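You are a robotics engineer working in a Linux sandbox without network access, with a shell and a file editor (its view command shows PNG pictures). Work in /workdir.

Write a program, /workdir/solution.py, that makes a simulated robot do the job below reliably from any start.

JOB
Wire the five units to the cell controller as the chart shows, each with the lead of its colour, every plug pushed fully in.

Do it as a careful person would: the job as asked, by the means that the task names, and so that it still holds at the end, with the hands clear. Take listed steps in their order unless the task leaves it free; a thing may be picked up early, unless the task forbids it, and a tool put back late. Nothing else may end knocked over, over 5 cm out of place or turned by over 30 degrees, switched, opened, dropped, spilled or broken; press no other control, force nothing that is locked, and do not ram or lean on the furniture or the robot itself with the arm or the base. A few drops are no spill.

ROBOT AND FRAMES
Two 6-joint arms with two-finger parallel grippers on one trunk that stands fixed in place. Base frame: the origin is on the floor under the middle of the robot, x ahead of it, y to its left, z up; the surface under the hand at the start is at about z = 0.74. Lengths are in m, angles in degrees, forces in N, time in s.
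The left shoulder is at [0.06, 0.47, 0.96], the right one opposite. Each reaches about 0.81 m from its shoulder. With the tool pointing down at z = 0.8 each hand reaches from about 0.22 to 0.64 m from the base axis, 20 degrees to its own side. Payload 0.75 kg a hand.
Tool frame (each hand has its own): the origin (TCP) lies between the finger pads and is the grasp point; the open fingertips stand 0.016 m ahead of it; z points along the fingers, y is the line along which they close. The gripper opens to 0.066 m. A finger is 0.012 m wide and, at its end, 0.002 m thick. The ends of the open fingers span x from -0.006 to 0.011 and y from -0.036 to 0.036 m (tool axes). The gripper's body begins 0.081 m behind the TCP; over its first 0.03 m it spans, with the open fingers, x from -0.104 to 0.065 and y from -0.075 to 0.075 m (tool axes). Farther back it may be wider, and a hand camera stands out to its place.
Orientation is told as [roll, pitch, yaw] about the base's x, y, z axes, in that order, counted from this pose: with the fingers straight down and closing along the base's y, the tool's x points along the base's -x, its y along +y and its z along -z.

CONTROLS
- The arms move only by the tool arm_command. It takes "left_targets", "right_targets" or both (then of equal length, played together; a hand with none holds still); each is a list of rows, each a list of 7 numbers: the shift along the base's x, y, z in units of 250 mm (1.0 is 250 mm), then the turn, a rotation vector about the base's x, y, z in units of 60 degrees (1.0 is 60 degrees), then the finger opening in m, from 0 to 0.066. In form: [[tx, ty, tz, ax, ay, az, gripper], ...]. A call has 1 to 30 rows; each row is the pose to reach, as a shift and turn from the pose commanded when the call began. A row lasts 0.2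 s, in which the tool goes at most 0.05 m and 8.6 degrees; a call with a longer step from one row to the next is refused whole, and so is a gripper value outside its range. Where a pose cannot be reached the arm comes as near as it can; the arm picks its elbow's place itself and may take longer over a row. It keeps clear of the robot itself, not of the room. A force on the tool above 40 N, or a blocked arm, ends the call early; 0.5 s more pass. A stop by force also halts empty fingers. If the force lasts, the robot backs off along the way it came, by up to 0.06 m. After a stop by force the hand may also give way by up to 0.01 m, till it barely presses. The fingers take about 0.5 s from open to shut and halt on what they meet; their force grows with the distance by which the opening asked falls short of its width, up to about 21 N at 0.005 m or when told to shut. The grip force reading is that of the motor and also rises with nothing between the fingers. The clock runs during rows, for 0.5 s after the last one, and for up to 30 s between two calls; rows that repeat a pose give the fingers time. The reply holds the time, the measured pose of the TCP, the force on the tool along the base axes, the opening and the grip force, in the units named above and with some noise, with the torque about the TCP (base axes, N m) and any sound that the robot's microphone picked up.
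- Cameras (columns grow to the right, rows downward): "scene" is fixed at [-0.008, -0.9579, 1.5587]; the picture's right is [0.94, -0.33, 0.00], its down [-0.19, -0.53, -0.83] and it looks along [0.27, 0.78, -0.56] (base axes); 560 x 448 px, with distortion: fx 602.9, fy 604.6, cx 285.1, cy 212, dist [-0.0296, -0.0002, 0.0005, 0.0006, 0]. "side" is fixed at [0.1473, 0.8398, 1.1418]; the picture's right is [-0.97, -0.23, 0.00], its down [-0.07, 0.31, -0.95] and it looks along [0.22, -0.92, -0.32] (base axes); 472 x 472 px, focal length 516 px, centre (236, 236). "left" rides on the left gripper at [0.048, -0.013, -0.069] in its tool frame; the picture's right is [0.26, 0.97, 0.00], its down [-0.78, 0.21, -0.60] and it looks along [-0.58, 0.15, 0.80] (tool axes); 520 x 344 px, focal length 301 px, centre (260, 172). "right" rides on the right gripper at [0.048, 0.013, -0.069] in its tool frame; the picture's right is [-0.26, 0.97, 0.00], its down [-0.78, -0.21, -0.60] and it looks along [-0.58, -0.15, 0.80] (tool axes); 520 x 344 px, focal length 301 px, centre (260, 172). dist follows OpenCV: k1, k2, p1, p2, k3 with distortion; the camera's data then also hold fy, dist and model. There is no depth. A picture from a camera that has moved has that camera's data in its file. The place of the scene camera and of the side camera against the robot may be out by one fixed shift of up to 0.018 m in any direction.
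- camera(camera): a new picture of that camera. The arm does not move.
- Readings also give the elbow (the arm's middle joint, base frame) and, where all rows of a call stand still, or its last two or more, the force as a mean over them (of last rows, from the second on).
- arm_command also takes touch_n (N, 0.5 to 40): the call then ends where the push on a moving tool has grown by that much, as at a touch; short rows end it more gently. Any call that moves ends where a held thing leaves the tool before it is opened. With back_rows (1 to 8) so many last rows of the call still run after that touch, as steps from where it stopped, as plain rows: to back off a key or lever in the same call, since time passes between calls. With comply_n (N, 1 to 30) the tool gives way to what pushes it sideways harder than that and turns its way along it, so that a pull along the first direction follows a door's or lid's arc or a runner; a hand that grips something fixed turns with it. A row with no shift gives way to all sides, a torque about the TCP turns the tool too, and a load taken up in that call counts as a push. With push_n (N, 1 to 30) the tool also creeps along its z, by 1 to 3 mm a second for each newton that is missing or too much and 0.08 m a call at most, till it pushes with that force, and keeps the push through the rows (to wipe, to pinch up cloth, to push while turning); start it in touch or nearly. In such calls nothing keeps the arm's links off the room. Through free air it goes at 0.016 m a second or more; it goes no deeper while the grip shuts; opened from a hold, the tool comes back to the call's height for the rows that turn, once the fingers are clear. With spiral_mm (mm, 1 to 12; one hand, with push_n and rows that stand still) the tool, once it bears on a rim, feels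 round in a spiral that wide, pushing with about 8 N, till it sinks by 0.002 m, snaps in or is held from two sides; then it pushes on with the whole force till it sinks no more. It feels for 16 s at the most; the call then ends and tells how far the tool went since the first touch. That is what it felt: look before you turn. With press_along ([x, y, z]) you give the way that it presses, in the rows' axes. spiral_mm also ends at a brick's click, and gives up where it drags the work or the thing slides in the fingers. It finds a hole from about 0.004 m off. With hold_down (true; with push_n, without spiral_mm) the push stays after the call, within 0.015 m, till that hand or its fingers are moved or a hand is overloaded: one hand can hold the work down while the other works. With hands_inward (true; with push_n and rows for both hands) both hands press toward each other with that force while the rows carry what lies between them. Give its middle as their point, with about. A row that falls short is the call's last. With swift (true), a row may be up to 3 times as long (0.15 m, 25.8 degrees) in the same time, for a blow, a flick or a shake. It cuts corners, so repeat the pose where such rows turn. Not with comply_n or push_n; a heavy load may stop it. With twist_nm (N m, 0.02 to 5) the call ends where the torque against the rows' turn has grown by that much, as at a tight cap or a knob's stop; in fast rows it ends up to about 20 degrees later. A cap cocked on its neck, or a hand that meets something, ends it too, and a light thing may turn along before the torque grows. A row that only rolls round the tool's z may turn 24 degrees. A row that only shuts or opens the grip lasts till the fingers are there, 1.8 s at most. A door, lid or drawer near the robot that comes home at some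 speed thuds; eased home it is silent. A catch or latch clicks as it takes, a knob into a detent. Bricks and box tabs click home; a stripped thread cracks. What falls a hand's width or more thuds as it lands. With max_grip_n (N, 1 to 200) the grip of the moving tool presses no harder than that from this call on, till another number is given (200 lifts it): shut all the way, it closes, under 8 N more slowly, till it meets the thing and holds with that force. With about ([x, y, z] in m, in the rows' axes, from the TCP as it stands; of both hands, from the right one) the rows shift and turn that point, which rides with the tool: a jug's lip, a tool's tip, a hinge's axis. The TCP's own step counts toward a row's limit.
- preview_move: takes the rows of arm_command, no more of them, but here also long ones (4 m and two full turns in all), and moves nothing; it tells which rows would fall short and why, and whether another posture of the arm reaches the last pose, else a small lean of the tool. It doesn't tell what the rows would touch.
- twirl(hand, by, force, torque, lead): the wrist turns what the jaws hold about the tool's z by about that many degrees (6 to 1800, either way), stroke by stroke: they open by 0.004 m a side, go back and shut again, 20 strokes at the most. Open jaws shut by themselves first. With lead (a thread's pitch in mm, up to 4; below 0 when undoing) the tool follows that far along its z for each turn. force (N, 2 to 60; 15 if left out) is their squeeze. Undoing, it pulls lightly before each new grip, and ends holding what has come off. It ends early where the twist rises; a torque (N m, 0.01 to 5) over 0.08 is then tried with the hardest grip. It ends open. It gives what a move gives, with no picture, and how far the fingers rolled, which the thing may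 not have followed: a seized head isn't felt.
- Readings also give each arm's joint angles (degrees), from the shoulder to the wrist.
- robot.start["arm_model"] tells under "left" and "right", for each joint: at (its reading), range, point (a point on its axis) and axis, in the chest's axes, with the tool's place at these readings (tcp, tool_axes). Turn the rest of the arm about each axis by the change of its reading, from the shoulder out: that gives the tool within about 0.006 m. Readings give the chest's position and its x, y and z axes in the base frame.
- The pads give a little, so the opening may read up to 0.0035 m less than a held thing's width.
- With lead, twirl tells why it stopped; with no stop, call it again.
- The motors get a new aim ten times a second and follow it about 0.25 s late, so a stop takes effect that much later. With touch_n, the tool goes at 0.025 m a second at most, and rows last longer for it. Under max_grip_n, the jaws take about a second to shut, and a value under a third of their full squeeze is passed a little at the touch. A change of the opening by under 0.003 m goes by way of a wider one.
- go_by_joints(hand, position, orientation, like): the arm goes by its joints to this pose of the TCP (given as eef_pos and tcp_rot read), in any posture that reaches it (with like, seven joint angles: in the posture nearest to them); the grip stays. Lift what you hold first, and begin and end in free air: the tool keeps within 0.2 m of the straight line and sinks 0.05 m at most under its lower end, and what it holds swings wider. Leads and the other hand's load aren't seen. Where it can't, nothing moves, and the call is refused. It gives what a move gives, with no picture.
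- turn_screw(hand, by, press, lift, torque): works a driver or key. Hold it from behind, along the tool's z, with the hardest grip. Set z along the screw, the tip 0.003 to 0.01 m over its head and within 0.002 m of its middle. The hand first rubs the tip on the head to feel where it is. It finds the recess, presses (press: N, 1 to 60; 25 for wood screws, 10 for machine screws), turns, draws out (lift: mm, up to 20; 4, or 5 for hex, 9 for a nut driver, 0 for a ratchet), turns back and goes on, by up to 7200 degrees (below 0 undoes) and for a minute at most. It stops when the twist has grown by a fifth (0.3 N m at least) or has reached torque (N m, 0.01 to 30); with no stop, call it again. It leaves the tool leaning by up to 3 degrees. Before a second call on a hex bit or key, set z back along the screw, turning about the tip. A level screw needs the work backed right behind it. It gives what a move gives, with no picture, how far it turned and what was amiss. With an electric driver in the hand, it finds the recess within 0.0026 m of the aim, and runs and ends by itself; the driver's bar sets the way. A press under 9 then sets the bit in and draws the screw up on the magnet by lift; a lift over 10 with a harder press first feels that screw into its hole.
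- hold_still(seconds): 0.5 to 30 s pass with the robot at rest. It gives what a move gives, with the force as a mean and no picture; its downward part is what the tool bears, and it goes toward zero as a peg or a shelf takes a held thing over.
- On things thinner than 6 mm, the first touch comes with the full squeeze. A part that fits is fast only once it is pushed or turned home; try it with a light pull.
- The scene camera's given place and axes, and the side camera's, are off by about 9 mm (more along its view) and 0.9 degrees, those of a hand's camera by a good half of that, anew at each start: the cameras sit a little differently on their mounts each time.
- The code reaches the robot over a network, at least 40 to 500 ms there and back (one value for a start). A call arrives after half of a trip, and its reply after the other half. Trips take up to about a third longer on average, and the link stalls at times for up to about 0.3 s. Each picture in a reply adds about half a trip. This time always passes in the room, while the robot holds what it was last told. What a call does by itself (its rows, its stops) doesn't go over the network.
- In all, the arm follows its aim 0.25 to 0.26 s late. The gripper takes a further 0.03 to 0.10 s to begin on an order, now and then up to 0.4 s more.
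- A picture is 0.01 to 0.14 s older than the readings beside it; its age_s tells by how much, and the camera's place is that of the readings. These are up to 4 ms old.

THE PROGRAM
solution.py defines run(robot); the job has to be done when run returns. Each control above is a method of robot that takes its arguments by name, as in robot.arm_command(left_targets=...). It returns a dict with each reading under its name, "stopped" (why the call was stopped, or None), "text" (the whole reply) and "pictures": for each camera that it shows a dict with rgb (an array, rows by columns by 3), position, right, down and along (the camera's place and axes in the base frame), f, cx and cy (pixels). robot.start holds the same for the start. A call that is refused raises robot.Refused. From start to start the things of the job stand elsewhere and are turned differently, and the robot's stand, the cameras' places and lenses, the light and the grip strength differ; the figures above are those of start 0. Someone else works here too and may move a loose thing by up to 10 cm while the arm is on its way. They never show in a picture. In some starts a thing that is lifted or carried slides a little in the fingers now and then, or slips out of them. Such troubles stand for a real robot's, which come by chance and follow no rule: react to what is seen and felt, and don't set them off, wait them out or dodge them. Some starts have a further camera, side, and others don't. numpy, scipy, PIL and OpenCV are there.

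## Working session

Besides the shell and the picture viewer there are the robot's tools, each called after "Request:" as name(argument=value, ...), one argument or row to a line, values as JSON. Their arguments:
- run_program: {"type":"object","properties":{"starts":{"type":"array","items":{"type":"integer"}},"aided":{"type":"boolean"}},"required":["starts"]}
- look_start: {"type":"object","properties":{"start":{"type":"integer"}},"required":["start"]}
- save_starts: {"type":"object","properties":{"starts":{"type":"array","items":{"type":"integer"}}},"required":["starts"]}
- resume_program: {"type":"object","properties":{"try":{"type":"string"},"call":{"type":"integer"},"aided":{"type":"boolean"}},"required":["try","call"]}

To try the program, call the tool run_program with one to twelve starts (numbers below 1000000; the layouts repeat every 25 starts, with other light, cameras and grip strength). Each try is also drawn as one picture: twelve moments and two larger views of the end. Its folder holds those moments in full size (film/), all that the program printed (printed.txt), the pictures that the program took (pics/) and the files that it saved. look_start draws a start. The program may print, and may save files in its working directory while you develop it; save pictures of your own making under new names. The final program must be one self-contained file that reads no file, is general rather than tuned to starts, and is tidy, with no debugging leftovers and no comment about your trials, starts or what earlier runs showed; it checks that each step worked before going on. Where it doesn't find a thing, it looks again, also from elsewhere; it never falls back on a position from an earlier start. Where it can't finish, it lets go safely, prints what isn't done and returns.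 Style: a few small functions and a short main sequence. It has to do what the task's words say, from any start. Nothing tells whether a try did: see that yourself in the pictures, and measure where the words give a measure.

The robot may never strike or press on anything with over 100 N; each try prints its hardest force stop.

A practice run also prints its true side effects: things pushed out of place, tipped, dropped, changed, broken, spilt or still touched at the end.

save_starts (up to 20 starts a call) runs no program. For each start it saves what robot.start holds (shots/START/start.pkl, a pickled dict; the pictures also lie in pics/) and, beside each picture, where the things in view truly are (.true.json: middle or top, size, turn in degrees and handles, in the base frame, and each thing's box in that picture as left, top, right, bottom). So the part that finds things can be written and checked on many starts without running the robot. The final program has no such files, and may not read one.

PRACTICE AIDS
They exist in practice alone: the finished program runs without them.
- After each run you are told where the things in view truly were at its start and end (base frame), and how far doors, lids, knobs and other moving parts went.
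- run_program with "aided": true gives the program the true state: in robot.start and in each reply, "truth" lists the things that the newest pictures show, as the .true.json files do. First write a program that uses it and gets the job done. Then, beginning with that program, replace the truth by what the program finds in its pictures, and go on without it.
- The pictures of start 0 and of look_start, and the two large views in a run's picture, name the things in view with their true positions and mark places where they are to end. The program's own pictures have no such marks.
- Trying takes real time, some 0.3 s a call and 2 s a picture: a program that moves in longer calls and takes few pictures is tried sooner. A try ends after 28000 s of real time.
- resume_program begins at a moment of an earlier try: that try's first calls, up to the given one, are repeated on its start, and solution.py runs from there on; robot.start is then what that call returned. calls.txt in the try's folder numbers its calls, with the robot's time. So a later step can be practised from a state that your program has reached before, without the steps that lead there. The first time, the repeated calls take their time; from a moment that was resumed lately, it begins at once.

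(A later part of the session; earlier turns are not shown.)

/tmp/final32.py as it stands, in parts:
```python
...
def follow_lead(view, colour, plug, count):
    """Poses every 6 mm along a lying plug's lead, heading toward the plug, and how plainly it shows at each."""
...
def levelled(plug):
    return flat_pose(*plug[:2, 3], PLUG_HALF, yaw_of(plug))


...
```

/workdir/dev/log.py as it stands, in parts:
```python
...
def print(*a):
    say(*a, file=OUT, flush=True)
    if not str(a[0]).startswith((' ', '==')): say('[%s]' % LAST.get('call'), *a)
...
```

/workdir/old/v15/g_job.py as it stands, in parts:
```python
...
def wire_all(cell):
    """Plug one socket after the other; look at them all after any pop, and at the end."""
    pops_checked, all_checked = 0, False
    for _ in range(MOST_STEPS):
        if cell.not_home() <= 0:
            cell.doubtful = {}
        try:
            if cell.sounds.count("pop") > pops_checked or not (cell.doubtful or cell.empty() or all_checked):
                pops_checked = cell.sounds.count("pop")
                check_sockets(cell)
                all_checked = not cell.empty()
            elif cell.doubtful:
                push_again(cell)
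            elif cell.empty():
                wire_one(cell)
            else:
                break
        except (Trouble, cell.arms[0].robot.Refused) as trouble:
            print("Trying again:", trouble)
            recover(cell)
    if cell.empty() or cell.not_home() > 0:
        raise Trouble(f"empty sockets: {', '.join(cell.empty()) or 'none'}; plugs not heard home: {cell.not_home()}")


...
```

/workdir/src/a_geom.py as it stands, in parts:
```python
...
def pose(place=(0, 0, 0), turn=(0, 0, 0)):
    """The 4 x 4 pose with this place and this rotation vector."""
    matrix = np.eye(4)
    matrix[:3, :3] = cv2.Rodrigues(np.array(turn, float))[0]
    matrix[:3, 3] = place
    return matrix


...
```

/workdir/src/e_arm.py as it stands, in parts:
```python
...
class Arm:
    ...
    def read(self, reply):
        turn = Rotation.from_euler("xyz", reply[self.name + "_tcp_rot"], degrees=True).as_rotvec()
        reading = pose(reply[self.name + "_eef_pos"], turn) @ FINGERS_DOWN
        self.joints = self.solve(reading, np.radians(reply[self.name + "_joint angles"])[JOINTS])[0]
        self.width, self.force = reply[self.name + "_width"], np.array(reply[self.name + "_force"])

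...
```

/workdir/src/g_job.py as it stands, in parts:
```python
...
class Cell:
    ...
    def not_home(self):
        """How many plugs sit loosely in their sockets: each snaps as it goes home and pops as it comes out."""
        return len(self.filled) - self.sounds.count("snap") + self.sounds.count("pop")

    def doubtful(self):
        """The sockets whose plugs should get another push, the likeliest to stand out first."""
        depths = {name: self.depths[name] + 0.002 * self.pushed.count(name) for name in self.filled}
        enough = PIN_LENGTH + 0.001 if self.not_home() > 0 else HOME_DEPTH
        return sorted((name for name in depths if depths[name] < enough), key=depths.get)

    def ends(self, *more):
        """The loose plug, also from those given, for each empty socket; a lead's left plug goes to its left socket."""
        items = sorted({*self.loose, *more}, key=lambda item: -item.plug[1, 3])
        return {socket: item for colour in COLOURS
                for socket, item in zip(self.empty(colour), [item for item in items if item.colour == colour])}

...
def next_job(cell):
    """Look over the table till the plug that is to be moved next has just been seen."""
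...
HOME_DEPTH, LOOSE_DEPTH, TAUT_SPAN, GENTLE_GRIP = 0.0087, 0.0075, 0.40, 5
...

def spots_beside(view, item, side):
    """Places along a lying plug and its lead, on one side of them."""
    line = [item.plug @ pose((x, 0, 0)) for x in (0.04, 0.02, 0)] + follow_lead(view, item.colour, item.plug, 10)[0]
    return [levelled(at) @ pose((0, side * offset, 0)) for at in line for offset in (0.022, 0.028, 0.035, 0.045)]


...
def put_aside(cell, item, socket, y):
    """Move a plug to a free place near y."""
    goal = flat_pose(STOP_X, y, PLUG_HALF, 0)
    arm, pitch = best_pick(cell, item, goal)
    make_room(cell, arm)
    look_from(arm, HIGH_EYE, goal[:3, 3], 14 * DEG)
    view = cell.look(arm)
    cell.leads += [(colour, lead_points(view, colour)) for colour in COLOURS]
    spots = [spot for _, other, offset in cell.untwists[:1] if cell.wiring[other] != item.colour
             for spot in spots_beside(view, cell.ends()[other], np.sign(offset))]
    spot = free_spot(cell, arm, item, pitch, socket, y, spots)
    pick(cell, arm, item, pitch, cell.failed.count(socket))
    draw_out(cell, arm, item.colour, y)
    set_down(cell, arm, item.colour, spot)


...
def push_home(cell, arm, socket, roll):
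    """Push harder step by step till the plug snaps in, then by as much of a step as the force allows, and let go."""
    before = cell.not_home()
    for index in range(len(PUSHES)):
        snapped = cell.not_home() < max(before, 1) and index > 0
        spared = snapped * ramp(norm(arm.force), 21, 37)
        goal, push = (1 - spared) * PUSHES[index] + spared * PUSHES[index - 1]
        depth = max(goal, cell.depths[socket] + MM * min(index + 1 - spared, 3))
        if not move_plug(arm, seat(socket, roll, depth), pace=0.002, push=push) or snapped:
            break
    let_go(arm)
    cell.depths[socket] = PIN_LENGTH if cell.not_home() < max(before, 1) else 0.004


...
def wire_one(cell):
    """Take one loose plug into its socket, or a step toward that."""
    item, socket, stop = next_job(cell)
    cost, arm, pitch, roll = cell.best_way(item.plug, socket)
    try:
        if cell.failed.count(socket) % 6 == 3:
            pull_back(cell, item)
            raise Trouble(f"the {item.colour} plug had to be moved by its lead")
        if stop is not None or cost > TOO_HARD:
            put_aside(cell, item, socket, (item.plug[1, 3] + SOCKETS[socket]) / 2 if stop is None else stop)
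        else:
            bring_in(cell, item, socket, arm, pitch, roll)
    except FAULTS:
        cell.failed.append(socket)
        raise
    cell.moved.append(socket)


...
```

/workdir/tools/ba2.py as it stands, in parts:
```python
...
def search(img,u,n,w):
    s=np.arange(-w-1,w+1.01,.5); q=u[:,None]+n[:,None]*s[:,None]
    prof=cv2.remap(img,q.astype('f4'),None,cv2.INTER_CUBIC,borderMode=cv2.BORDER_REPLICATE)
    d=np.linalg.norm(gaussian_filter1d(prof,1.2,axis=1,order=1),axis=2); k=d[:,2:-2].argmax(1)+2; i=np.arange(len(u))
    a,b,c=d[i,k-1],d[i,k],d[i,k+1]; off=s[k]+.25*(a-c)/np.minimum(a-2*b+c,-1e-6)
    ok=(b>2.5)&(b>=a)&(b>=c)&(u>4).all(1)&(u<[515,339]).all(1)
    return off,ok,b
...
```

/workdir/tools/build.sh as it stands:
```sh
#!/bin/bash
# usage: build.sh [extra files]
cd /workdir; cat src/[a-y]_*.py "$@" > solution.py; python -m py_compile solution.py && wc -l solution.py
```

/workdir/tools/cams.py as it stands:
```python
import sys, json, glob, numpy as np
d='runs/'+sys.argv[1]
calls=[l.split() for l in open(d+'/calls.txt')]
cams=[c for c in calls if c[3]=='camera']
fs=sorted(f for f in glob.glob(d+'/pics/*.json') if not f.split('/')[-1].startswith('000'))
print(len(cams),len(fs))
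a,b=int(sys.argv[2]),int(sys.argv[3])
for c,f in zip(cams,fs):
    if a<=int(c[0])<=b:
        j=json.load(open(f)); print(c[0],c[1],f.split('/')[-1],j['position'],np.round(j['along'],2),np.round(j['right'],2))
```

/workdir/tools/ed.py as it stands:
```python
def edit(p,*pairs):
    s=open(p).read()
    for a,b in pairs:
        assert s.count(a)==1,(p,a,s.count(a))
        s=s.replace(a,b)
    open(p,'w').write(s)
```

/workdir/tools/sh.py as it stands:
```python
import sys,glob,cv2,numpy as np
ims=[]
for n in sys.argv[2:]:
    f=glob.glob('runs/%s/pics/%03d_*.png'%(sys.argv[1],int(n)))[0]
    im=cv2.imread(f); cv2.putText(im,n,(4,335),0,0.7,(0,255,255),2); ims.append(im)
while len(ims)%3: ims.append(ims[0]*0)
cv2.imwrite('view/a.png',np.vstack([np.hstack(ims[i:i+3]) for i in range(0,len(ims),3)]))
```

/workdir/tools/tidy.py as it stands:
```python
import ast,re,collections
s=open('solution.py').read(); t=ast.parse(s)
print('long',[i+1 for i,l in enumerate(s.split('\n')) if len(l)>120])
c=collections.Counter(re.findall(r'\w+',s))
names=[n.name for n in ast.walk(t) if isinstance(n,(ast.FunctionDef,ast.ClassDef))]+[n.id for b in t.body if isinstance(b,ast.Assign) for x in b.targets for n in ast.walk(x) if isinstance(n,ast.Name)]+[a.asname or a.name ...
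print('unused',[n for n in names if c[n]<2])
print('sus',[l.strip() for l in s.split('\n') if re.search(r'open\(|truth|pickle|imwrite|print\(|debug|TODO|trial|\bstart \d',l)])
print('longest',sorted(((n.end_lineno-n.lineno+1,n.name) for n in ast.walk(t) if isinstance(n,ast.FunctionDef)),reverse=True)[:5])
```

```bash
cd /workdir && grep -n "== job\|== push_again\|SOUND\|CHECKED\|== pull_back\|== set_down\|lift_taut" runs/038_start447/log.txt | cut -c1-100 | sed 's/ loose.*//' | tr -s ' ' | tr '\n' ';'; echo; python tools/cams.py 038_start447 40 780 | awk '$6>1.0 && /left/ {print $1,$3}' | sed 's/_left.json//' | tr '\n' ';'
```

```text
91:== job SUPPLY 0.21431340626555012;111:== set_down t=81 call 56 left red [-157.8 179.8 7.5 0. 0. 35.7];126:== job DOOR 0.13679247902115588;146:== set_down t=116 call 79 left blue [-205.7 98.8 7.5 0. 0. -2.3];161:== job SUPPLY 0.05162395179897382;181:== set_down t=149 call 102 left red [-182.5 40.1 7.5 0. 0. -5. ];196:== job IN 1 0.425;216:== set_down t=183 call 125 left blue [-110. 411. 7.5 0. 0. 0. ];232:== job DOOR 0.3573811168262202;255:== set_down t=216 call 150 left blue [-150. 357.4 7.5 0. 0. 25. ];270:== job 24 V None;306: SOUND heard snap;318:== job DOOR 0.3573811168262202;338:== set_down t=291 call 204 left blue [-90. 357.4 7.5 0. 0. 0. ];352:== job SUPPLY None;440: SOUND heard snap;453:== job STOP 0.15861530976920546;473:== lift_taut t=374 call 266 right yellow;475:== set_down t=377 call 267 right yellow [-210. 144.6 7.5 0. 0. 25. ];490:== job IN 2 0.09173854296192863;510:== set_down t=412 call 290 right yellow [-190. 105.7 7.5 0. 0. 0. ];523:== job OUT 3 None;558: SOUND heard snap;568:== job LAMP None;604: SOUND heard snap;615:== job HORN -0.08;635:== set_down t=519 call 374 right black [-90. -80. 7.5 0. 0. 0. ];649:== job OUT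 1 None;685: SOUND heard snap;698:== job STOP None;733: SOUND heard snap;744:== job IN 2 None;794: SOUND heard snap;804:== job HORN None;821:== lift_taut t=670 call 498 right black;841: SOUND heard snap;852:== job DOOR 0.019999999999999997;885:== job DOOR 0.019999999999999997;893:== pull_back t=719 call 532 ('blue', [-50.0, 364.0, 20.0]) 16;927:== job DOOR 0.019999999999999997;965:== job DOOR 0.019999999999999997;966:== pull_back t=764 call 560 ('blue', [-37.0, 353.0, 14.0]);989:== job DOOR 0.019999999999999997;991:== pull_back t=769 call 564 ('blue', [-37.0, 341.0, 13.0]);1024:== job DOOR 0.019999999999999997;1047:== lift_taut t=820 call 595 left blue;1048:SOUND pop;1050:== set_down t=824 call 596 left blue [-190. 34. 7.5 0. 0. -25. ];1076:CHECKED 0 ['24 V', 'IN 1', 'DOOR'] {'24 V': 10.0, 'SUPPLY': 6.4, 'OUT 3': 8.7, 'LAMP': 9.3, 'OU;1077:== push_again t=846 call 612 SUPPLY;1092:== push_again t=864 call 624 OUT 1;1107:== push_again t=881 call 636 OUT 3;1127:== job IN 1 None;1168: SOUND heard snap;1179:== job 24 V None;1181:== pull_back t=946 call 685 ('red', [-55.0, 202.0, -24.0]);1217:== job 24 V None;1237:== lift_taut t=989 call 716 left red;1257: SOUND heard snap;1268:== job DOOR None;1304: SOUND heard snap;1331:CHECKED 0 [] {'24 V': 9.9, 'SUPPLY': 7.3, 'OUT 3': 8.9, 'LAMP': 9.4, 'OUT 1': 8.0, 'STOP': 9.2,;
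42 051;44 054;65 080;67 082;88 107;90 110;111 134;113 136;134 160;136 162;159 188;190 222;192 224;213 247;415 460;445 491;518 567;520 569;528 577;530 579;534 584;546 596;548 598;556 607;562 613;564 615;566 617;578 629;580 631;650 704;685 740;687 742;699 754;701 756;768 825;
```

```bash
cd /workdir && python tools/sh.py 038_start447 107 160 188 222 247 460 569 629 740; sed -n 1077,1092p runs/038_start447/log.txt | cut -c1-140
```

```text
== push_again t=846 call 612 SUPPLY
     move r   [-0.1  0.4  1.5  0.   0.1 -0.5] q [91. -0. 93. 30.] F [-5.3 -3.9 -6.2]
     move l   [-2.2 -0.2 -2.3  0.1  0.  -0.9] q [ 94. -15.  41.  33.] F [-12.    5.4   2.8]
 look 173 l call 615 seen 0 corr [0. 0. 0. 0. 0. 0.] w 25.9
   seated red [-15.8 319.9  42.1  40.6   0.7   2.3] tip [  8.2 320.9  42.2] 0.93 d [-1.8 -0.1  0.4 40.6  0.7  2.3]
     move l   [-3.3  0.6 -0.2  0.   0.1 -0. ] q [ 91. -15.  39.  34.] F [-11.4   5.8   4. ]
     move l   [-0.7  0.7 -0.5  0.  -0.  -0. ] q [ 90. -15.  39.  34.] F [-10.7   5.7   4.8]
     grip 0.0 5 w 20.6
     grip 0.0  w 19.5
== push_home t=858 call 619 left SUPPLY 0
     move l  6.0 [-0.9  0.4  0.1  0.1  0.3 -0. ] q [ 90. -15.  39.  34.] F [-12.4   2.9   3.3]
     move l  9.0 [-1.1  0.5 -0.2  0.1  0.2 -0.1] q [ 90. -15.  39.  34.] F [-23.1   6.2   4.4]
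     move l  0 [-0.1 -0.   0.1  0.   0.1  0.1] q [ 90. -15.  39.  34.] F [-6.7  2.6 -1.8]
     grip 0.026  w 25.8
     move l   [ 2.2 -1.3 -0.5 -0.   0.  -0. ] q [ 93. -14.  42.  34.] F [13.1 -6.1 -6.9]
== push_again t=864 call 624 OUT 1
```

View /workdir/view/a.png

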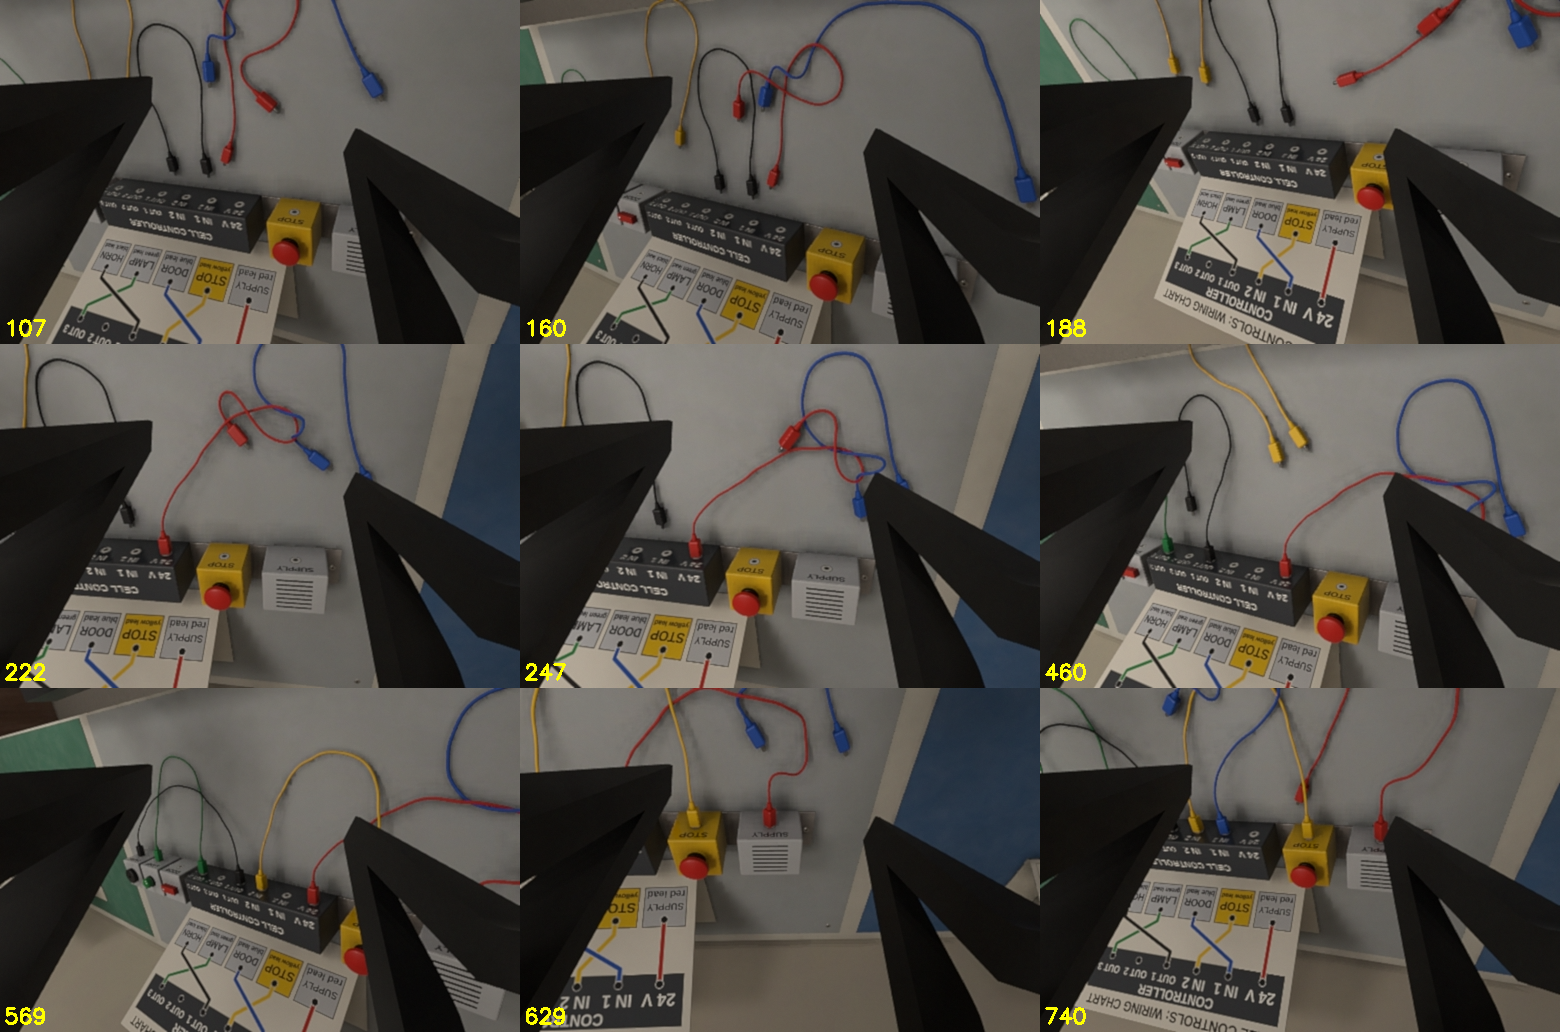

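```bash
cd /workdir && cat dev/short.py; cat > tools/un.py <<'E'
import glob,re,collections
D=collections.defaultdict(list)
for f in sorted(glob.glob('runs/0[34]*/log.txt')+glob.glob('runs/029*/log.txt')):
    s=open(f).read(); n=int(re.search(r'start(\d+)',f)[1]); pre=s.split('== order')[0]
    tw=re.findall(r'TWIST (-?[1-9])',pre)
    if not tw: continue
    pre=pre[pre.find('== job'):]
    jobs=re.findall(r'== set_down \S+ call \d+ \w+ (\w+) \[\s*(\S+)\s+(\S+)',pre)
    D[n%25].append('%s %s %s f%d p%d'%(f[5:8]+'_'+str(n),','.join(tw),' '.join('%s(%d %d)'%(c[:3],float(x),float(y)) for c,x,y in jobs),len(re.findall('A step failed|Trying again',s)),s.count('SOUND pop')))
for k in sorted(D):
    for l in D[k][-3:]: print(k,l)
E
python tools/un.py
```

```text
_wire_all = wire_all
class Enough(Exception): pass
def best_plan(*a): raise Enough
def wire_all(cell):
    print('MOVES', cell.untwists)
    try: _wire_all(cell)
    except Enough: pass
    if LAST.get('linked'):
        for y in (0.25, 0.08, -0.08, -0.25):
            look_over(cell, -0.22, y)
        print('LOOSE', *['%s(%d %d %d)' % (i.colour[:3], *six(i.plug)[[0, 1, 5]]) for i in cell.loose])
        print('AFTER', list(count_twists(cell).values()))
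wrap(G, 'find_links', lambda r, b, cell: LAST.update(linked=bool(cell.untwists)))
0 029_275 -2 yel(-90 -163) bla(-112 -108) yel(-152 -130) f0 p0
2 029_277 2,2 blu(-110 383) red(-137 295) blu(-188 319) red(-93 94) bla(-67 136) red(-61 181) f0 p0
3 032_328 1 bla(-190 72) bla(-140 45) f0 p0
4 029_279 -2,-2 gre(-90 -386) yel(-76 -298) gre(-124 -317) red(-190 62) blu(-115 150) red(-123 104) f0 p0
6 029_281 -1 yel(-150 -95) yel(-98 -71) f0 p0
6 031_306 -1 yel(-150 -95) yel(-113 -65) f0 p0
6 032_331 -1 yel(-150 -96) yel(-107 -65) f4 p0
8 031_308 2 yel(-190 -25) gre(-112 -79) yel(-169 -57) f0 p0
8 032_333 2 yel(-190 -25) gre(-109 -79) yel(-158 -52) f1 p0
8 038_458 2 yel(-190 -25) gre(-111 -81) yel(-171 -56) f0 p0
9 036_409 -2 red(-170 28) blu(-69 101) red(-149 81) f0 p0
9 036_434 -2 red(-170 42) blu(-70 101) red(-151 84) f0 p0
9 038_459 -2 red(-170 42) blu(-69 102) red(-149 82) f0 p0
10 031_310 -1,-2 red(-150 104) blu(-137 156) red(-196 128) f0 p0
11 031_311 -1 red(-183 226) f0 p0
11 038_436 -1 red(-110 165) red(-188 228) f0 p0
12 031_312 2 bla(-82 -88) yel(-160 -43) bla(-128 -9) f0 p0
12 036_412 2 bla(-77 -90) yel(-154 -43) bla(-122 -8) f4 p0
12 038_437 2 bla(-80 -90) yel(-160 -47) bla(-125 -14) f0 p0
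13 031_313 2 blu(-90 354) red(-72 286) blu(-132 302) f0 p0
13 032_313 2 blu(-170 354) red(-72 287) blu(-130 304) f0 p0
13 036_413 2 blu(-170 340) red(-72 287) blu(-134 302) f0 p0
15 036_415 -2 bla(-150 -3) red(-142 89) bla(-154 48) f0 p0
17 031_317 2 blu(-90 432) red(-78 351) blu(-63 397) f0 p0
17 036_417 2 blu(-90 432) red(-78 351) blu(-63 399) f0 p0
18 031_318 -2,-1 yel(-60 -87) red(-150 43) blu(-67 119) red(-138 91) f0 p0
18 036_418 -2,-1 yel(-64 -90) red(-170 29) blu(-67 118) red(-138 91) f1 p0
18 038_443 -2,-1 yel(-60 -87) red(-170 29) blu(-67 119) red(-140 93) f0 p0
19 032_319 2 bla(-190 40) yel(-89 -60) bla(-146 -44) f0 p0
19 036_419 2 bla(-190 40) yel(-89 -60) bla(-144 -44) f0 p0
21 032_321 1 red(-170 120) red(-96 95) f0 p0
21 036_421 1 red(-190 48) red(-112 103) f0 p0
21 038_446 1 red(-190 49) red(-94 96) f3 p0
22 038_447 -2 red(-157 179) blu(-205 98) red(-182 40) f6 p1
22 038_472 -2 red(-153 184) blu(-208 106) red(-206 82) f0 p0
22 038_497 -2 red(-142 193) blu(-94 166) red(-60 147) f0 p0
23 032_323 1 red(-210 234) red(-63 195) f0 p0
24 032_324 -2,1 red(-190 58) blu(-140 149) red(-121 92) yel(-68 -158) f1 p0
24 038_449 -2,1 red(-190 58) blu(-116 149) red(-135 109) yel(-63 -155) f0 p0
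```

```bash
cd /workdir && cat > /tmp/e.py <<'E'
exec(open('tools/ed.py').read())
edit('src/g_job.py',
('''def spots_beside(view, item, side):
    """Places along a lying plug and its lead, on one side of them."""
    line = [item.plug @ pose((x, 0, 0)) for x in (0.04, 0.02, 0)] + follow_lead(view, item.colour, item.plug, 10)[0]
    return [levelled(at) @ pose((0, side * offset, 0)) for at in line for offset in (0.022, 0.028, 0.035, 0.045)]
''','''def left_of(line, spot):
    """Whether a place lies to the left of a line of poses."""
    nearest = min(line, key=lambda at: norm((at - spot)[:2, 3]))
    return (inv(nearest) @ spot)[1, 3] > 0


def spots_beside(cell, view, item, side):
    """Places along a lying plug and its lead, on one side of them and not beyond that lead's other end."""
    line = [item.plug @ pose((x, 0, 0)) for x in (0.04, 0.02, 0)] + follow_lead(view, item.colour, item.plug, 10)[0]
    spots = [levelled(at) @ pose((0, side * offset, 0)) for at in line for offset in (0.022, 0.028, 0.035, 0.045)]
    for mate in [other.plug for other in cell.loose if other.colour == item.colour and other is not item]:
        end = [mate, *follow_lead(view, item.colour, mate, 26)[0]]
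        spots = [spot for spot in spots if left_of(end, spot) == left_of(end, item.plug)] or spots
    return spots
'''),
("spots_beside(view, cell.ends()[other]","spots_beside(cell, view, cell.ends()[other]"),
('''        return sorted((name for name in depths if depths[name] < enough), key=depths.get)
''','''        loose = [name for name in depths if self.depths[name] < LOOSE_DEPTH and self.pushed.count(name) < 4]
        return sorted((name for name in depths if depths[name] < enough or name in loose), key=depths.get)
'''),
("        snapped = cell.not_home() < max(before, 1) and index > 0\n","        snapped = cell.not_home() < max(before, 1) and index >= max(cell.pushed.count(socket), 1)\n"),
('''    item, socket, stop = next_job(cell)
    cost, arm''','''    if cell.not_home() <= 0:
        # Moving a lead may tug at seated plugs, so each of them may need pushing anew.
        cell.pushed = []
    item, socket, stop = next_job(cell)
    cost, arm'''))
E
python /tmp/e.py; tools/build.sh dev/log.py dev/short.py
```

```text
1985 solution.py
```

Request:
run_program(
  starts=[422,447,472,412,425,427],
)

```text
start 422: the program ran to its end; ended at 189 s after 123 calls; force stops 0; side effects: none; picture: runs/039_start422/film.png
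truly, at the start (base frame, m): blue lead middle [0.278, 0.138, 0.743]; blue plug middle [0.369, 0.239, 0.747], turned -57.0 degrees; blue plug middle [0.407, 0.18, 0.747], turned -57.0 degrees; red lead middle [0.362, 0.101, 0.743]; red plug middle [0.498, 0.093, 0.747], turned -108.0 degrees; red plug middle [0.476, 0.027, 0.747], turned -108.0 degrees; black lead middle [0.369, -0.056, 0.743]; black plug middle [0.5, -0.017, 0.747], turned -88.0 degrees; black plug middle [0.502, -0.087, 0.747], turned -88.0 degrees; yellow lead middle [0.29, -0.164, 0.743]; yellow plug middle [0.426, -0.166, 0.747], turned -106.0 degrees; yellow plug middle [0.407, -0.233, 0.747], turned -106.0 degrees; green lead middle [0.386, -0.447, 0.743]; green plug middle [0.47, -0.34, 0.747], turned -53.0 degrees; green plug middle [0.512, -0.396, 0.747], turned -53.0 degrees; wiring chart middle [0.749, -0.083, 0.873], turned -88.0 degrees
truly, at the end (base frame, m): blue lead middle [0.288, 0.117, 0.743]; blue plug middle [0.369, 0.239, 0.747], turned -57.0 degrees; blue plug middle [0.447, 0.094, 0.747], turned -68.0 degrees; red lead middle [0.358, 0.075, 0.745]; red plug middle [0.479, 0.074, 0.749], turned -70.0 degrees; red plug middle [0.475, 0.027, 0.747], turned -112.0 degrees; black lead middle [0.369, -0.056, 0.743]; black plug middle [0.5, -0.017, 0.747], turned -88.0 degrees; black plug middle [0.502, -0.087, 0.747], turned -88.0 degrees; yellow lead middle [0.29, -0.164, 0.743]; yellow plug middle [0.426, -0.166, 0.747], turned -106.0 degrees; yellow plug middle [0.407, -0.233, 0.747], turned -106.0 degrees; green lead middle [0.386, -0.447, 0.743]; green plug middle [0.47, -0.34, 0.747], turned -53.0 degrees; green plug middle [0.512, -0.396, 0.747], turned -53.0 degrees
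[32] TWIST -2.0 14 ['blue', 'red'] 1
[38] MOVES [('SUPPLY', 'DOOR', -0.035), ('DOOR', 'SUPPLY', -0.035), ('SUPPLY', 'DOOR', -0.035)]
[115] LOOSE red(-69 97 -21) red(-65 145 17) yel(-138 -163 -15) yel(-118 -95 -14) gre(-32 -326 34) gre(-75 -270 35) blu(-176 308 32) blu(-98 164 23) bla(-42 -16 1) bla(-44 53 2)
[117] TWIST -1.0 40 ['blue', 'red'] 1
[123] AFTER [np.float64(-1.0), 0, 0, 0]
sim s 189 calls 123 real s 233 cpu 29

start 447: the program ran to its end; ended at 182 s after 125 calls; force stops 0; side effects: none; picture: runs/039_start447/film.png
truly, at the start (base frame, m): blue lead middle [0.278, 0.138, 0.743]; blue plug middle [0.369, 0.239, 0.747], turned -57.0 degrees; blue plug middle [0.407, 0.18, 0.747], turned -57.0 degrees; red lead middle [0.362, 0.101, 0.743]; red plug middle [0.498, 0.093, 0.747], turned -108.0 degrees; red plug middle [0.476, 0.027, 0.747], turned -108.0 degrees; black lead middle [0.369, -0.056, 0.743]; black plug middle [0.5, -0.016, 0.747], turned -88.0 degrees; black plug middle [0.502, -0.086, 0.747], turned -88.0 degrees; yellow lead middle [0.29, -0.164, 0.743]; yellow plug middle [0.426, -0.166, 0.747], turned -106.0 degrees; yellow plug middle [0.407, -0.233, 0.747], turned -106.0 degrees; green lead middle [0.386, -0.447, 0.743]; green plug middle [0.47, -0.339, 0.747], turned -53.0 degrees; green plug middle [0.512, -0.395, 0.747], turned -53.0 degrees
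truly, at the end (base frame, m): blue lead middle [0.29, 0.116, 0.743]; blue plug middle [0.369, 0.239, 0.747], turned -57.0 degrees; blue plug middle [0.449, 0.098, 0.747], turned -65.0 degrees; red lead middle [0.36, 0.075, 0.745]; red plug middle [0.48, 0.08, 0.75], turned -64.0 degrees; red plug middle [0.475, 0.028, 0.747], turned -113.0 degrees; black lead middle [0.369, -0.056, 0.743]; black plug middle [0.5, -0.016, 0.747], turned -88.0 degrees; black plug middle [0.502, -0.086, 0.747], turned -88.0 degrees; yellow lead middle [0.29, -0.164, 0.743]; yellow plug middle [0.426, -0.166, 0.747], turned -106.0 degrees; yellow plug middle [0.407, -0.233, 0.747], turned -106.0 degrees; green lead middle [0.386, -0.447, 0.743]; green plug middle [0.47, -0.339, 0.747], turned -53.0 degrees; green plug middle [0.512, -0.395, 0.747], turned -53.0 degrees
[34] TWIST -2.0 15 ['blue', 'red'] 1
[40] MOVES [('SUPPLY', 'DOOR', -0.035), ('DOOR', 'SUPPLY', -0.035), ('SUPPLY', 'DOOR', -0.035)]
[117] LOOSE red(-69 98 -22) red(-63 148 31) yel(-138 -163 -15) yel(-119 -95 -13) gre(-32 -326 31) gre(-75 -270 32) blu(-176 308 32) blu(-95 168 29) bla(-42 -16 2) bla(-44 53 1)
[125] AFTER [np.float64(0.0), 0, 0, 0]
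sim s 182 calls 125 real s 231 cpu 32

start 472: the program ran to its end; ended at 210 s after 125 calls; force stops 0; side effects: none; picture: runs/039_start472/film.png
truly, at the start (base frame, m): blue lead middle [0.278, 0.138, 0.743]; blue plug middle [0.369, 0.239, 0.747], turned -57.0 degrees; blue plug middle [0.407, 0.18, 0.747], turned -57.0 degrees; red lead middle [0.362, 0.101, 0.743]; red plug middle [0.498, 0.093, 0.747], turned -108.0 degrees; red plug middle [0.476, 0.027, 0.747], turned -108.0 degrees; black lead middle [0.369, -0.056, 0.743]; black plug middle [0.5, -0.017, 0.747], turned -88.0 degrees; black plug middle [0.502, -0.087, 0.747], turned -88.0 degrees; yellow lead middle [0.29, -0.164, 0.743]; yellow plug middle [0.426, -0.166, 0.747], turned -106.0 degrees; yellow plug middle [0.407, -0.233, 0.747], turned -106.0 degrees; green lead middle [0.386, -0.447, 0.743]; green plug middle [0.47, -0.34, 0.747], turned -53.0 degrees; green plug middle [0.512, -0.396, 0.747], turned -53.0 degrees
truly, at the end (base frame, m): blue lead middle [0.285, 0.115, 0.743]; blue plug middle [0.369, 0.239, 0.747], turned -57.0 degrees; blue plug middle [0.441, 0.09, 0.747], turned -66.0 degrees; red lead middle [0.354, 0.07, 0.745]; red plug middle [0.472, 0.07, 0.75], turned -67.0 degrees; red plug middle [0.475, 0.027, 0.747], turned -109.0 degrees; black lead middle [0.369, -0.056, 0.743]; black plug middle [0.5, -0.017, 0.747], turned -88.0 degrees; black plug middle [0.502, -0.087, 0.747], turned -88.0 degrees; yellow lead middle [0.29, -0.164, 0.743]; yellow plug middle [0.426, -0.166, 0.747], turned -106.0 degrees; yellow plug middle [0.407, -0.233, 0.747], turned -106.0 degrees; green lead middle [0.386, -0.447, 0.743]; green plug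 middle [0.47, -0.34, 0.747], turned -53.0 degrees; green plug middle [0.512, -0.396, 0.747], turned -53.0 degrees
[34] TWIST -2.0 15 ['blue', 'red'] 1
[40] MOVES [('SUPPLY', 'DOOR', -0.035), ('DOOR', 'SUPPLY', -0.035), ('SUPPLY', 'DOOR', -0.035)]
[117] LOOSE red(-70 97 -18) red(-72 139 28) yel(-138 -163 -15) yel(-119 -95 -14) gre(-32 -326 35) gre(-74 -270 32) blu(-176 308 32) blu(-102 156 14) bla(-44 53 1) bla(-42 -16 2)
[125] AFTER [np.float64(0.0), 0, 0, 0]
sim s 210 calls 125 real s 245 cpu 33

start 412: the program ran to its end; ended at 173 s after 120 calls; force stops 0; side effects: none; picture: runs/039_start412/film.png
truly, at the start (base frame, m): blue lead middle [0.338, 0.42, 0.743]; blue plug middle [0.474, 0.421, 0.747], turned -105.0 degrees; blue plug middle [0.457, 0.353, 0.747], turned -105.0 degrees; red lead middle [0.304, 0.102, 0.743]; red plug middle [0.418, 0.176, 0.747], turned -72.0 degrees; red plug middle [0.44, 0.11, 0.747], turned -72.0 degrees; black lead middle [0.326, -0.015, 0.743]; black plug middle [0.447, 0.048, 0.747], turned -77.0 degrees; black plug middle [0.461, -0.019, 0.747], turned -81.0 degrees; yellow lead middle [0.305, -0.106, 0.743]; yellow plug middle [0.441, -0.118, 0.747], turned -107.0 degrees; yellow plug middle [0.418, -0.183, 0.747], turned -110.0 degrees; green lead middle [0.294, -0.26, 0.743]; green plug middle [0.427, -0.287, 0.747], turned -116.0 degrees; green plug middle [0.396, -0.35, 0.747], turned -116.0 degrees; wiring chart middle [0.739, 0.047, 0.873], turned -89.0 degrees
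truly, at the end (base frame, m): blue lead middle [0.338, 0.42, 0.743]; blue plug middle [0.474, 0.421, 0.747], turned -105.0 degrees; blue plug middle [0.457, 0.353, 0.747], turned -105.0 degrees; red lead middle [0.304, 0.102, 0.743]; red plug middle [0.418, 0.176, 0.747], turned -72.0 degrees; red plug middle [0.44, 0.11, 0.747], turned -72.0 degrees; black lead middle [0.287, 0.003, 0.744]; black plug middle [0.448, 0.049, 0.747], turned -80.0 degrees; black plug middle [0.371, 0.02, 0.749], turned -75.0 degrees; yellow lead middle [0.27, -0.073, 0.743]; yellow plug middle [0.359, -0.014, 0.747], turned -102.0 degrees; yellow plug middle [0.418, -0.183, 0.747], turned -110.0 degrees; green lead middle [0.294, -0.26, 0.743]; green plug middle [0.427, -0.287, 0.747], turned -116.0 degrees; green plug middle [0.396, -0.35, 0.747], turned -116.0 degrees
[34] TWIST 2.0 15 ['black', 'yellow'] 1
[36] MOVES [('HORN', 'STOP', 0.035), ('STOP', 'HORN', 0.035), ('HORN', 'STOP', 0.035)]
[114] LOOSE red(-55 79 17) red(-76 149 21) yel(-136 -44 -12) yel(-76 -212 -18) gre(-67 -316 -24) gre(-99 -379 -28) blu(-38 323 -13) blu(-19 390 -14) bla(-46 19 8) bla(-123 -10 18)
[116] TWIST None 39 ['red', 'black'] 1
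[118] TWIST None 40 ['black', 'yellow'] 1
[120] AFTER [None, None, 0]
sim s 173 calls 120 real s 213 cpu 26

start 425: the program ran to its end; ended at 212 s after 126 calls; force stops 0; side effects: none; picture: runs/039_start425/film.png
truly, at the start (base frame, m): blue lead middle [0.335, 0.336, 0.743]; blue plug middle [0.468, 0.364, 0.747], turned -93.0 degrees; blue plug middle [0.464, 0.294, 0.747], turned -93.0 degrees; red lead middle [0.285, 0.129, 0.743]; red plug middle [0.397, 0.206, 0.747], turned -70.0 degrees; red plug middle [0.421, 0.14, 0.747], turned -70.0 degrees; black lead middle [0.319, 0.011, 0.743]; black plug middle [0.446, 0.06, 0.747], turned -83.0 degrees; black plug middle [0.454, -0.009, 0.747], turned -88.0 degrees; yellow lead middle [0.334, -0.071, 0.743]; yellow plug middle [0.47, -0.067, 0.747], turned -102.0 degrees; yellow plug middle [0.454, -0.135, 0.747], turned -103.0 degrees; green lead middle [0.319, -0.281, 0.743]; green plug middle [0.441, -0.22, 0.747], turned -79.0 degrees; green plug middle [0.455, -0.289, 0.747], turned -79.0 degrees; wiring chart middle [0.722, -0.021, 0.873], turned -94.0 degrees
truly, at the end (base frame, m): blue lead middle [0.335, 0.336, 0.743]; blue plug middle [0.468, 0.364, 0.747], turned -93.0 degrees; blue plug middle [0.464, 0.294, 0.747], turned -93.0 degrees; red lead middle [0.285, 0.129, 0.743]; red plug middle [0.397, 0.206, 0.747], turned -70.0 degrees; red plug middle [0.421, 0.14, 0.747], turned -70.0 degrees; black lead middle [0.288, -0.001, 0.743]; black plug middle [0.446, 0.06, 0.747], turned -83.0 degrees; black plug middle [0.389, -0.073, 0.747], turned -101.0 degrees; yellow lead middle [0.271, -0.081, 0.744]; yellow plug middle [0.38, -0.103, 0.748], turned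 -110.0 degrees; yellow plug middle [0.408, -0.134, 0.747], turned -92.0 degrees; green lead middle [0.319, -0.281, 0.743]; green plug middle [0.441, -0.22, 0.747], turned -79.0 degrees; green plug middle [0.455, -0.289, 0.747], turned -79.0 degrees
[38] TWIST -2.0 17 ['black', 'yellow'] 1
[40] MOVES [('IN 2', 'STOP', -0.12250000000000001), ('HORN', 'STOP', -0.035), ('STOP', 'HORN', -0.035)]
[118] LOOSE red(-98 177 21) red(-74 111 21) yel(-114 -132 -19) yel(-87 -163 0) gre(-54 -250 11) gre(-40 -319 10) blu(-30 264 -2) blu(-26 334 -2) bla(-48 29 7) bla(-105 -103 -11)
[126] AFTER [0, 0, np.float64(0.0), 0]
sim s 211 calls 126 real s 245 cpu 31

start 427: the program ran to its end; ended at 323 s after 197 calls; force stops 0; side effects: none; picture: runs/039_start427/film.png
truly, at the start (base frame, m): blue lead middle [0.273, 0.205, 0.743]; blue plug middle [0.378, 0.292, 0.747], turned -64.0 degrees; blue plug middle [0.407, 0.227, 0.747], turned -66.0 degrees; red lead middle [0.298, 0.117, 0.744]; red plug middle [0.446, 0.175, 0.747], turned -79.0 degrees; red plug middle [0.406, 0.101, 0.747], turned -69.0 degrees; black lead middle [0.35, 0.016, 0.743]; black plug middle [0.484, 0.029, 0.747], turned -91.0 degrees; black plug middle [0.477, -0.038, 0.747], turned -104.0 degrees; yellow lead middle [0.321, -0.187, 0.743]; yellow plug middle [0.456, -0.167, 0.747], turned -97.0 degrees; yellow plug middle [0.448, -0.236, 0.747], turned -97.0 degrees; green lead middle [0.302, -0.386, 0.743]; green plug middle [0.422, -0.32, 0.747], turned -76.0 degrees; green plug middle [0.438, -0.388, 0.747], turned -76.0 degrees; wiring chart middle [0.771, 0.099, 0.873], turned -95.0 degrees
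truly, at the end (base frame, m): blue lead middle [0.283, 0.236, 0.748]; blue plug middle [0.336, 0.279, 0.747], turned -74.0 degrees; blue plug middle [0.428, 0.335, 0.749], turned -66.0 degrees; red lead middle [0.323, 0.179, 0.744]; red plug middle [0.408, 0.276, 0.747], turned -64.0 degrees; red plug middle [0.484, 0.161, 0.747], turned -101.0 degrees; black lead middle [0.337, 0.052, 0.743]; black plug middle [0.454, 0.12, 0.747], turned -101.0 degrees; black plug middle [0.477, -0.038, 0.747], turned -104.0 degrees; yellow lead middle [0.321, -0.187, 0.743]; yellow plug middle [0.456, -0.167, 0.747], turned -97.0 degrees; yellow plug middle [0.448, -0.236, 0.747], turned -97.0 degrees; green lead middle [0.302, -0.386, 0.743]; green plug middle [0.422, -0.32, 0.747], turned -76.0 degrees; green plug middle [0.438, -0.388, 0.747], turned -76.0 degrees
[32] TWIST 2.0 14 ['blue', 'red'] 1
[34] TWIST 2.0 15 ['red', 'black'] 1
[38] MOVES [('IN 1', 'DOOR', 0.12250000000000001), ('SUPPLY', 'DOOR', 0.035), ('DOOR', 'SUPPLY', 0.035), ('24 V', 'OUT 1', 0.035), ('OUT 1', '24 V', 0.035), ('24 V', 'OUT 1', 0.035)]
[189] LOOSE red(-136 296 25) red(-60 180 -11) yel(-96 -216 -5) yel(-89 -146 -4) gre(-106 -368 12) gre(-123 -300 12) blu(-116 355 24) blu(-209 299 16) bla(-90 140 -10) bla(-67 -17 -13)
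[197] AFTER [np.float64(0.0), np.float64(0.0), 0, 0]
sim s 322 calls 197 real s 341 cpu 39
```

```bash
cd /workdir && tools/build.sh && python tools/tidy.py; mkdir -p old/v34 && cp src/*.py old/v34/ && cp solution.py old/final_v34.py && wc solution.py && diff old/final_v33.py solution.py
```

```text
1884 solution.py
long []
unused ['run']
sus ['print("A step failed:", trouble)', 'print("Not done:", trouble)']
longest [(30, 'free_spot'), (30, 'fit_equipment'), (25, 'wire_all'), (24, 'pick'), (23, 'move')]
 1884 11913 92519 solution.py
1168c1168,1169
<         return sorted((name for name in depths if depths[name] < enough), key=depths.get)
---
>         loose = [name for name in depths if self.depths[name] < LOOSE_DEPTH and self.pushed.count(name) < 4]
>         return sorted((name for name in depths if depths[name] < enough or name in loose), key=depths.get)
1636,1637c1637,1644
< def spots_beside(view, item, side):
<     """Places along a lying plug and its lead, on one side of them."""
---
> def left_of(line, spot):
>     """Whether a place lies to the left of a line of poses."""
>     nearest = min(line, key=lambda at: norm((at - spot)[:2, 3]))
>     return (inv(nearest) @ spot)[1, 3] > 0
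> 
> 
> def spots_beside(cell, view, item, side):
>     """Places along a lying plug and its lead, on one side of them and not beyond that lead's other end."""
1639c1646,1650
<     return [levelled(at) @ pose((0, side * offset, 0)) for at in line for offset in (0.022, 0.028, 0.035, 0.045)]
---
>     spots = [levelled(at) @ pose((0, side * offset, 0)) for at in line for offset in (0.022, 0.028, 0.035, 0.045)]
>     for mate in [other.plug for other in cell.loose if other.colour == item.colour and other is not item]:
>         end = [mate, *follow_lead(view, item.colour, mate, 26)[0]]
>         spots = [spot for spot in spots if left_of(end, spot) == left_of(end, item.plug)] or spots
>     return spots
1703c1714
<              for spot in spots_beside(view, cell.ends()[other], np.sign(offset))]
---
>              for spot in spots_beside(cell, view, cell.ends()[other], np.sign(offset))]
1737c1748
<         snapped = cell.not_home() < max(before, 1) and index > 0
---
>         snapped = cell.not_home() < max(before, 1) and index >= max(cell.pushed.count(socket), 1)
1786a1798,1800
>     if cell.not_home() <= 0:
>         # Moving a lead may tug at seated plugs, so each of them may need pushing anew.
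>         cell.pushed = []
```

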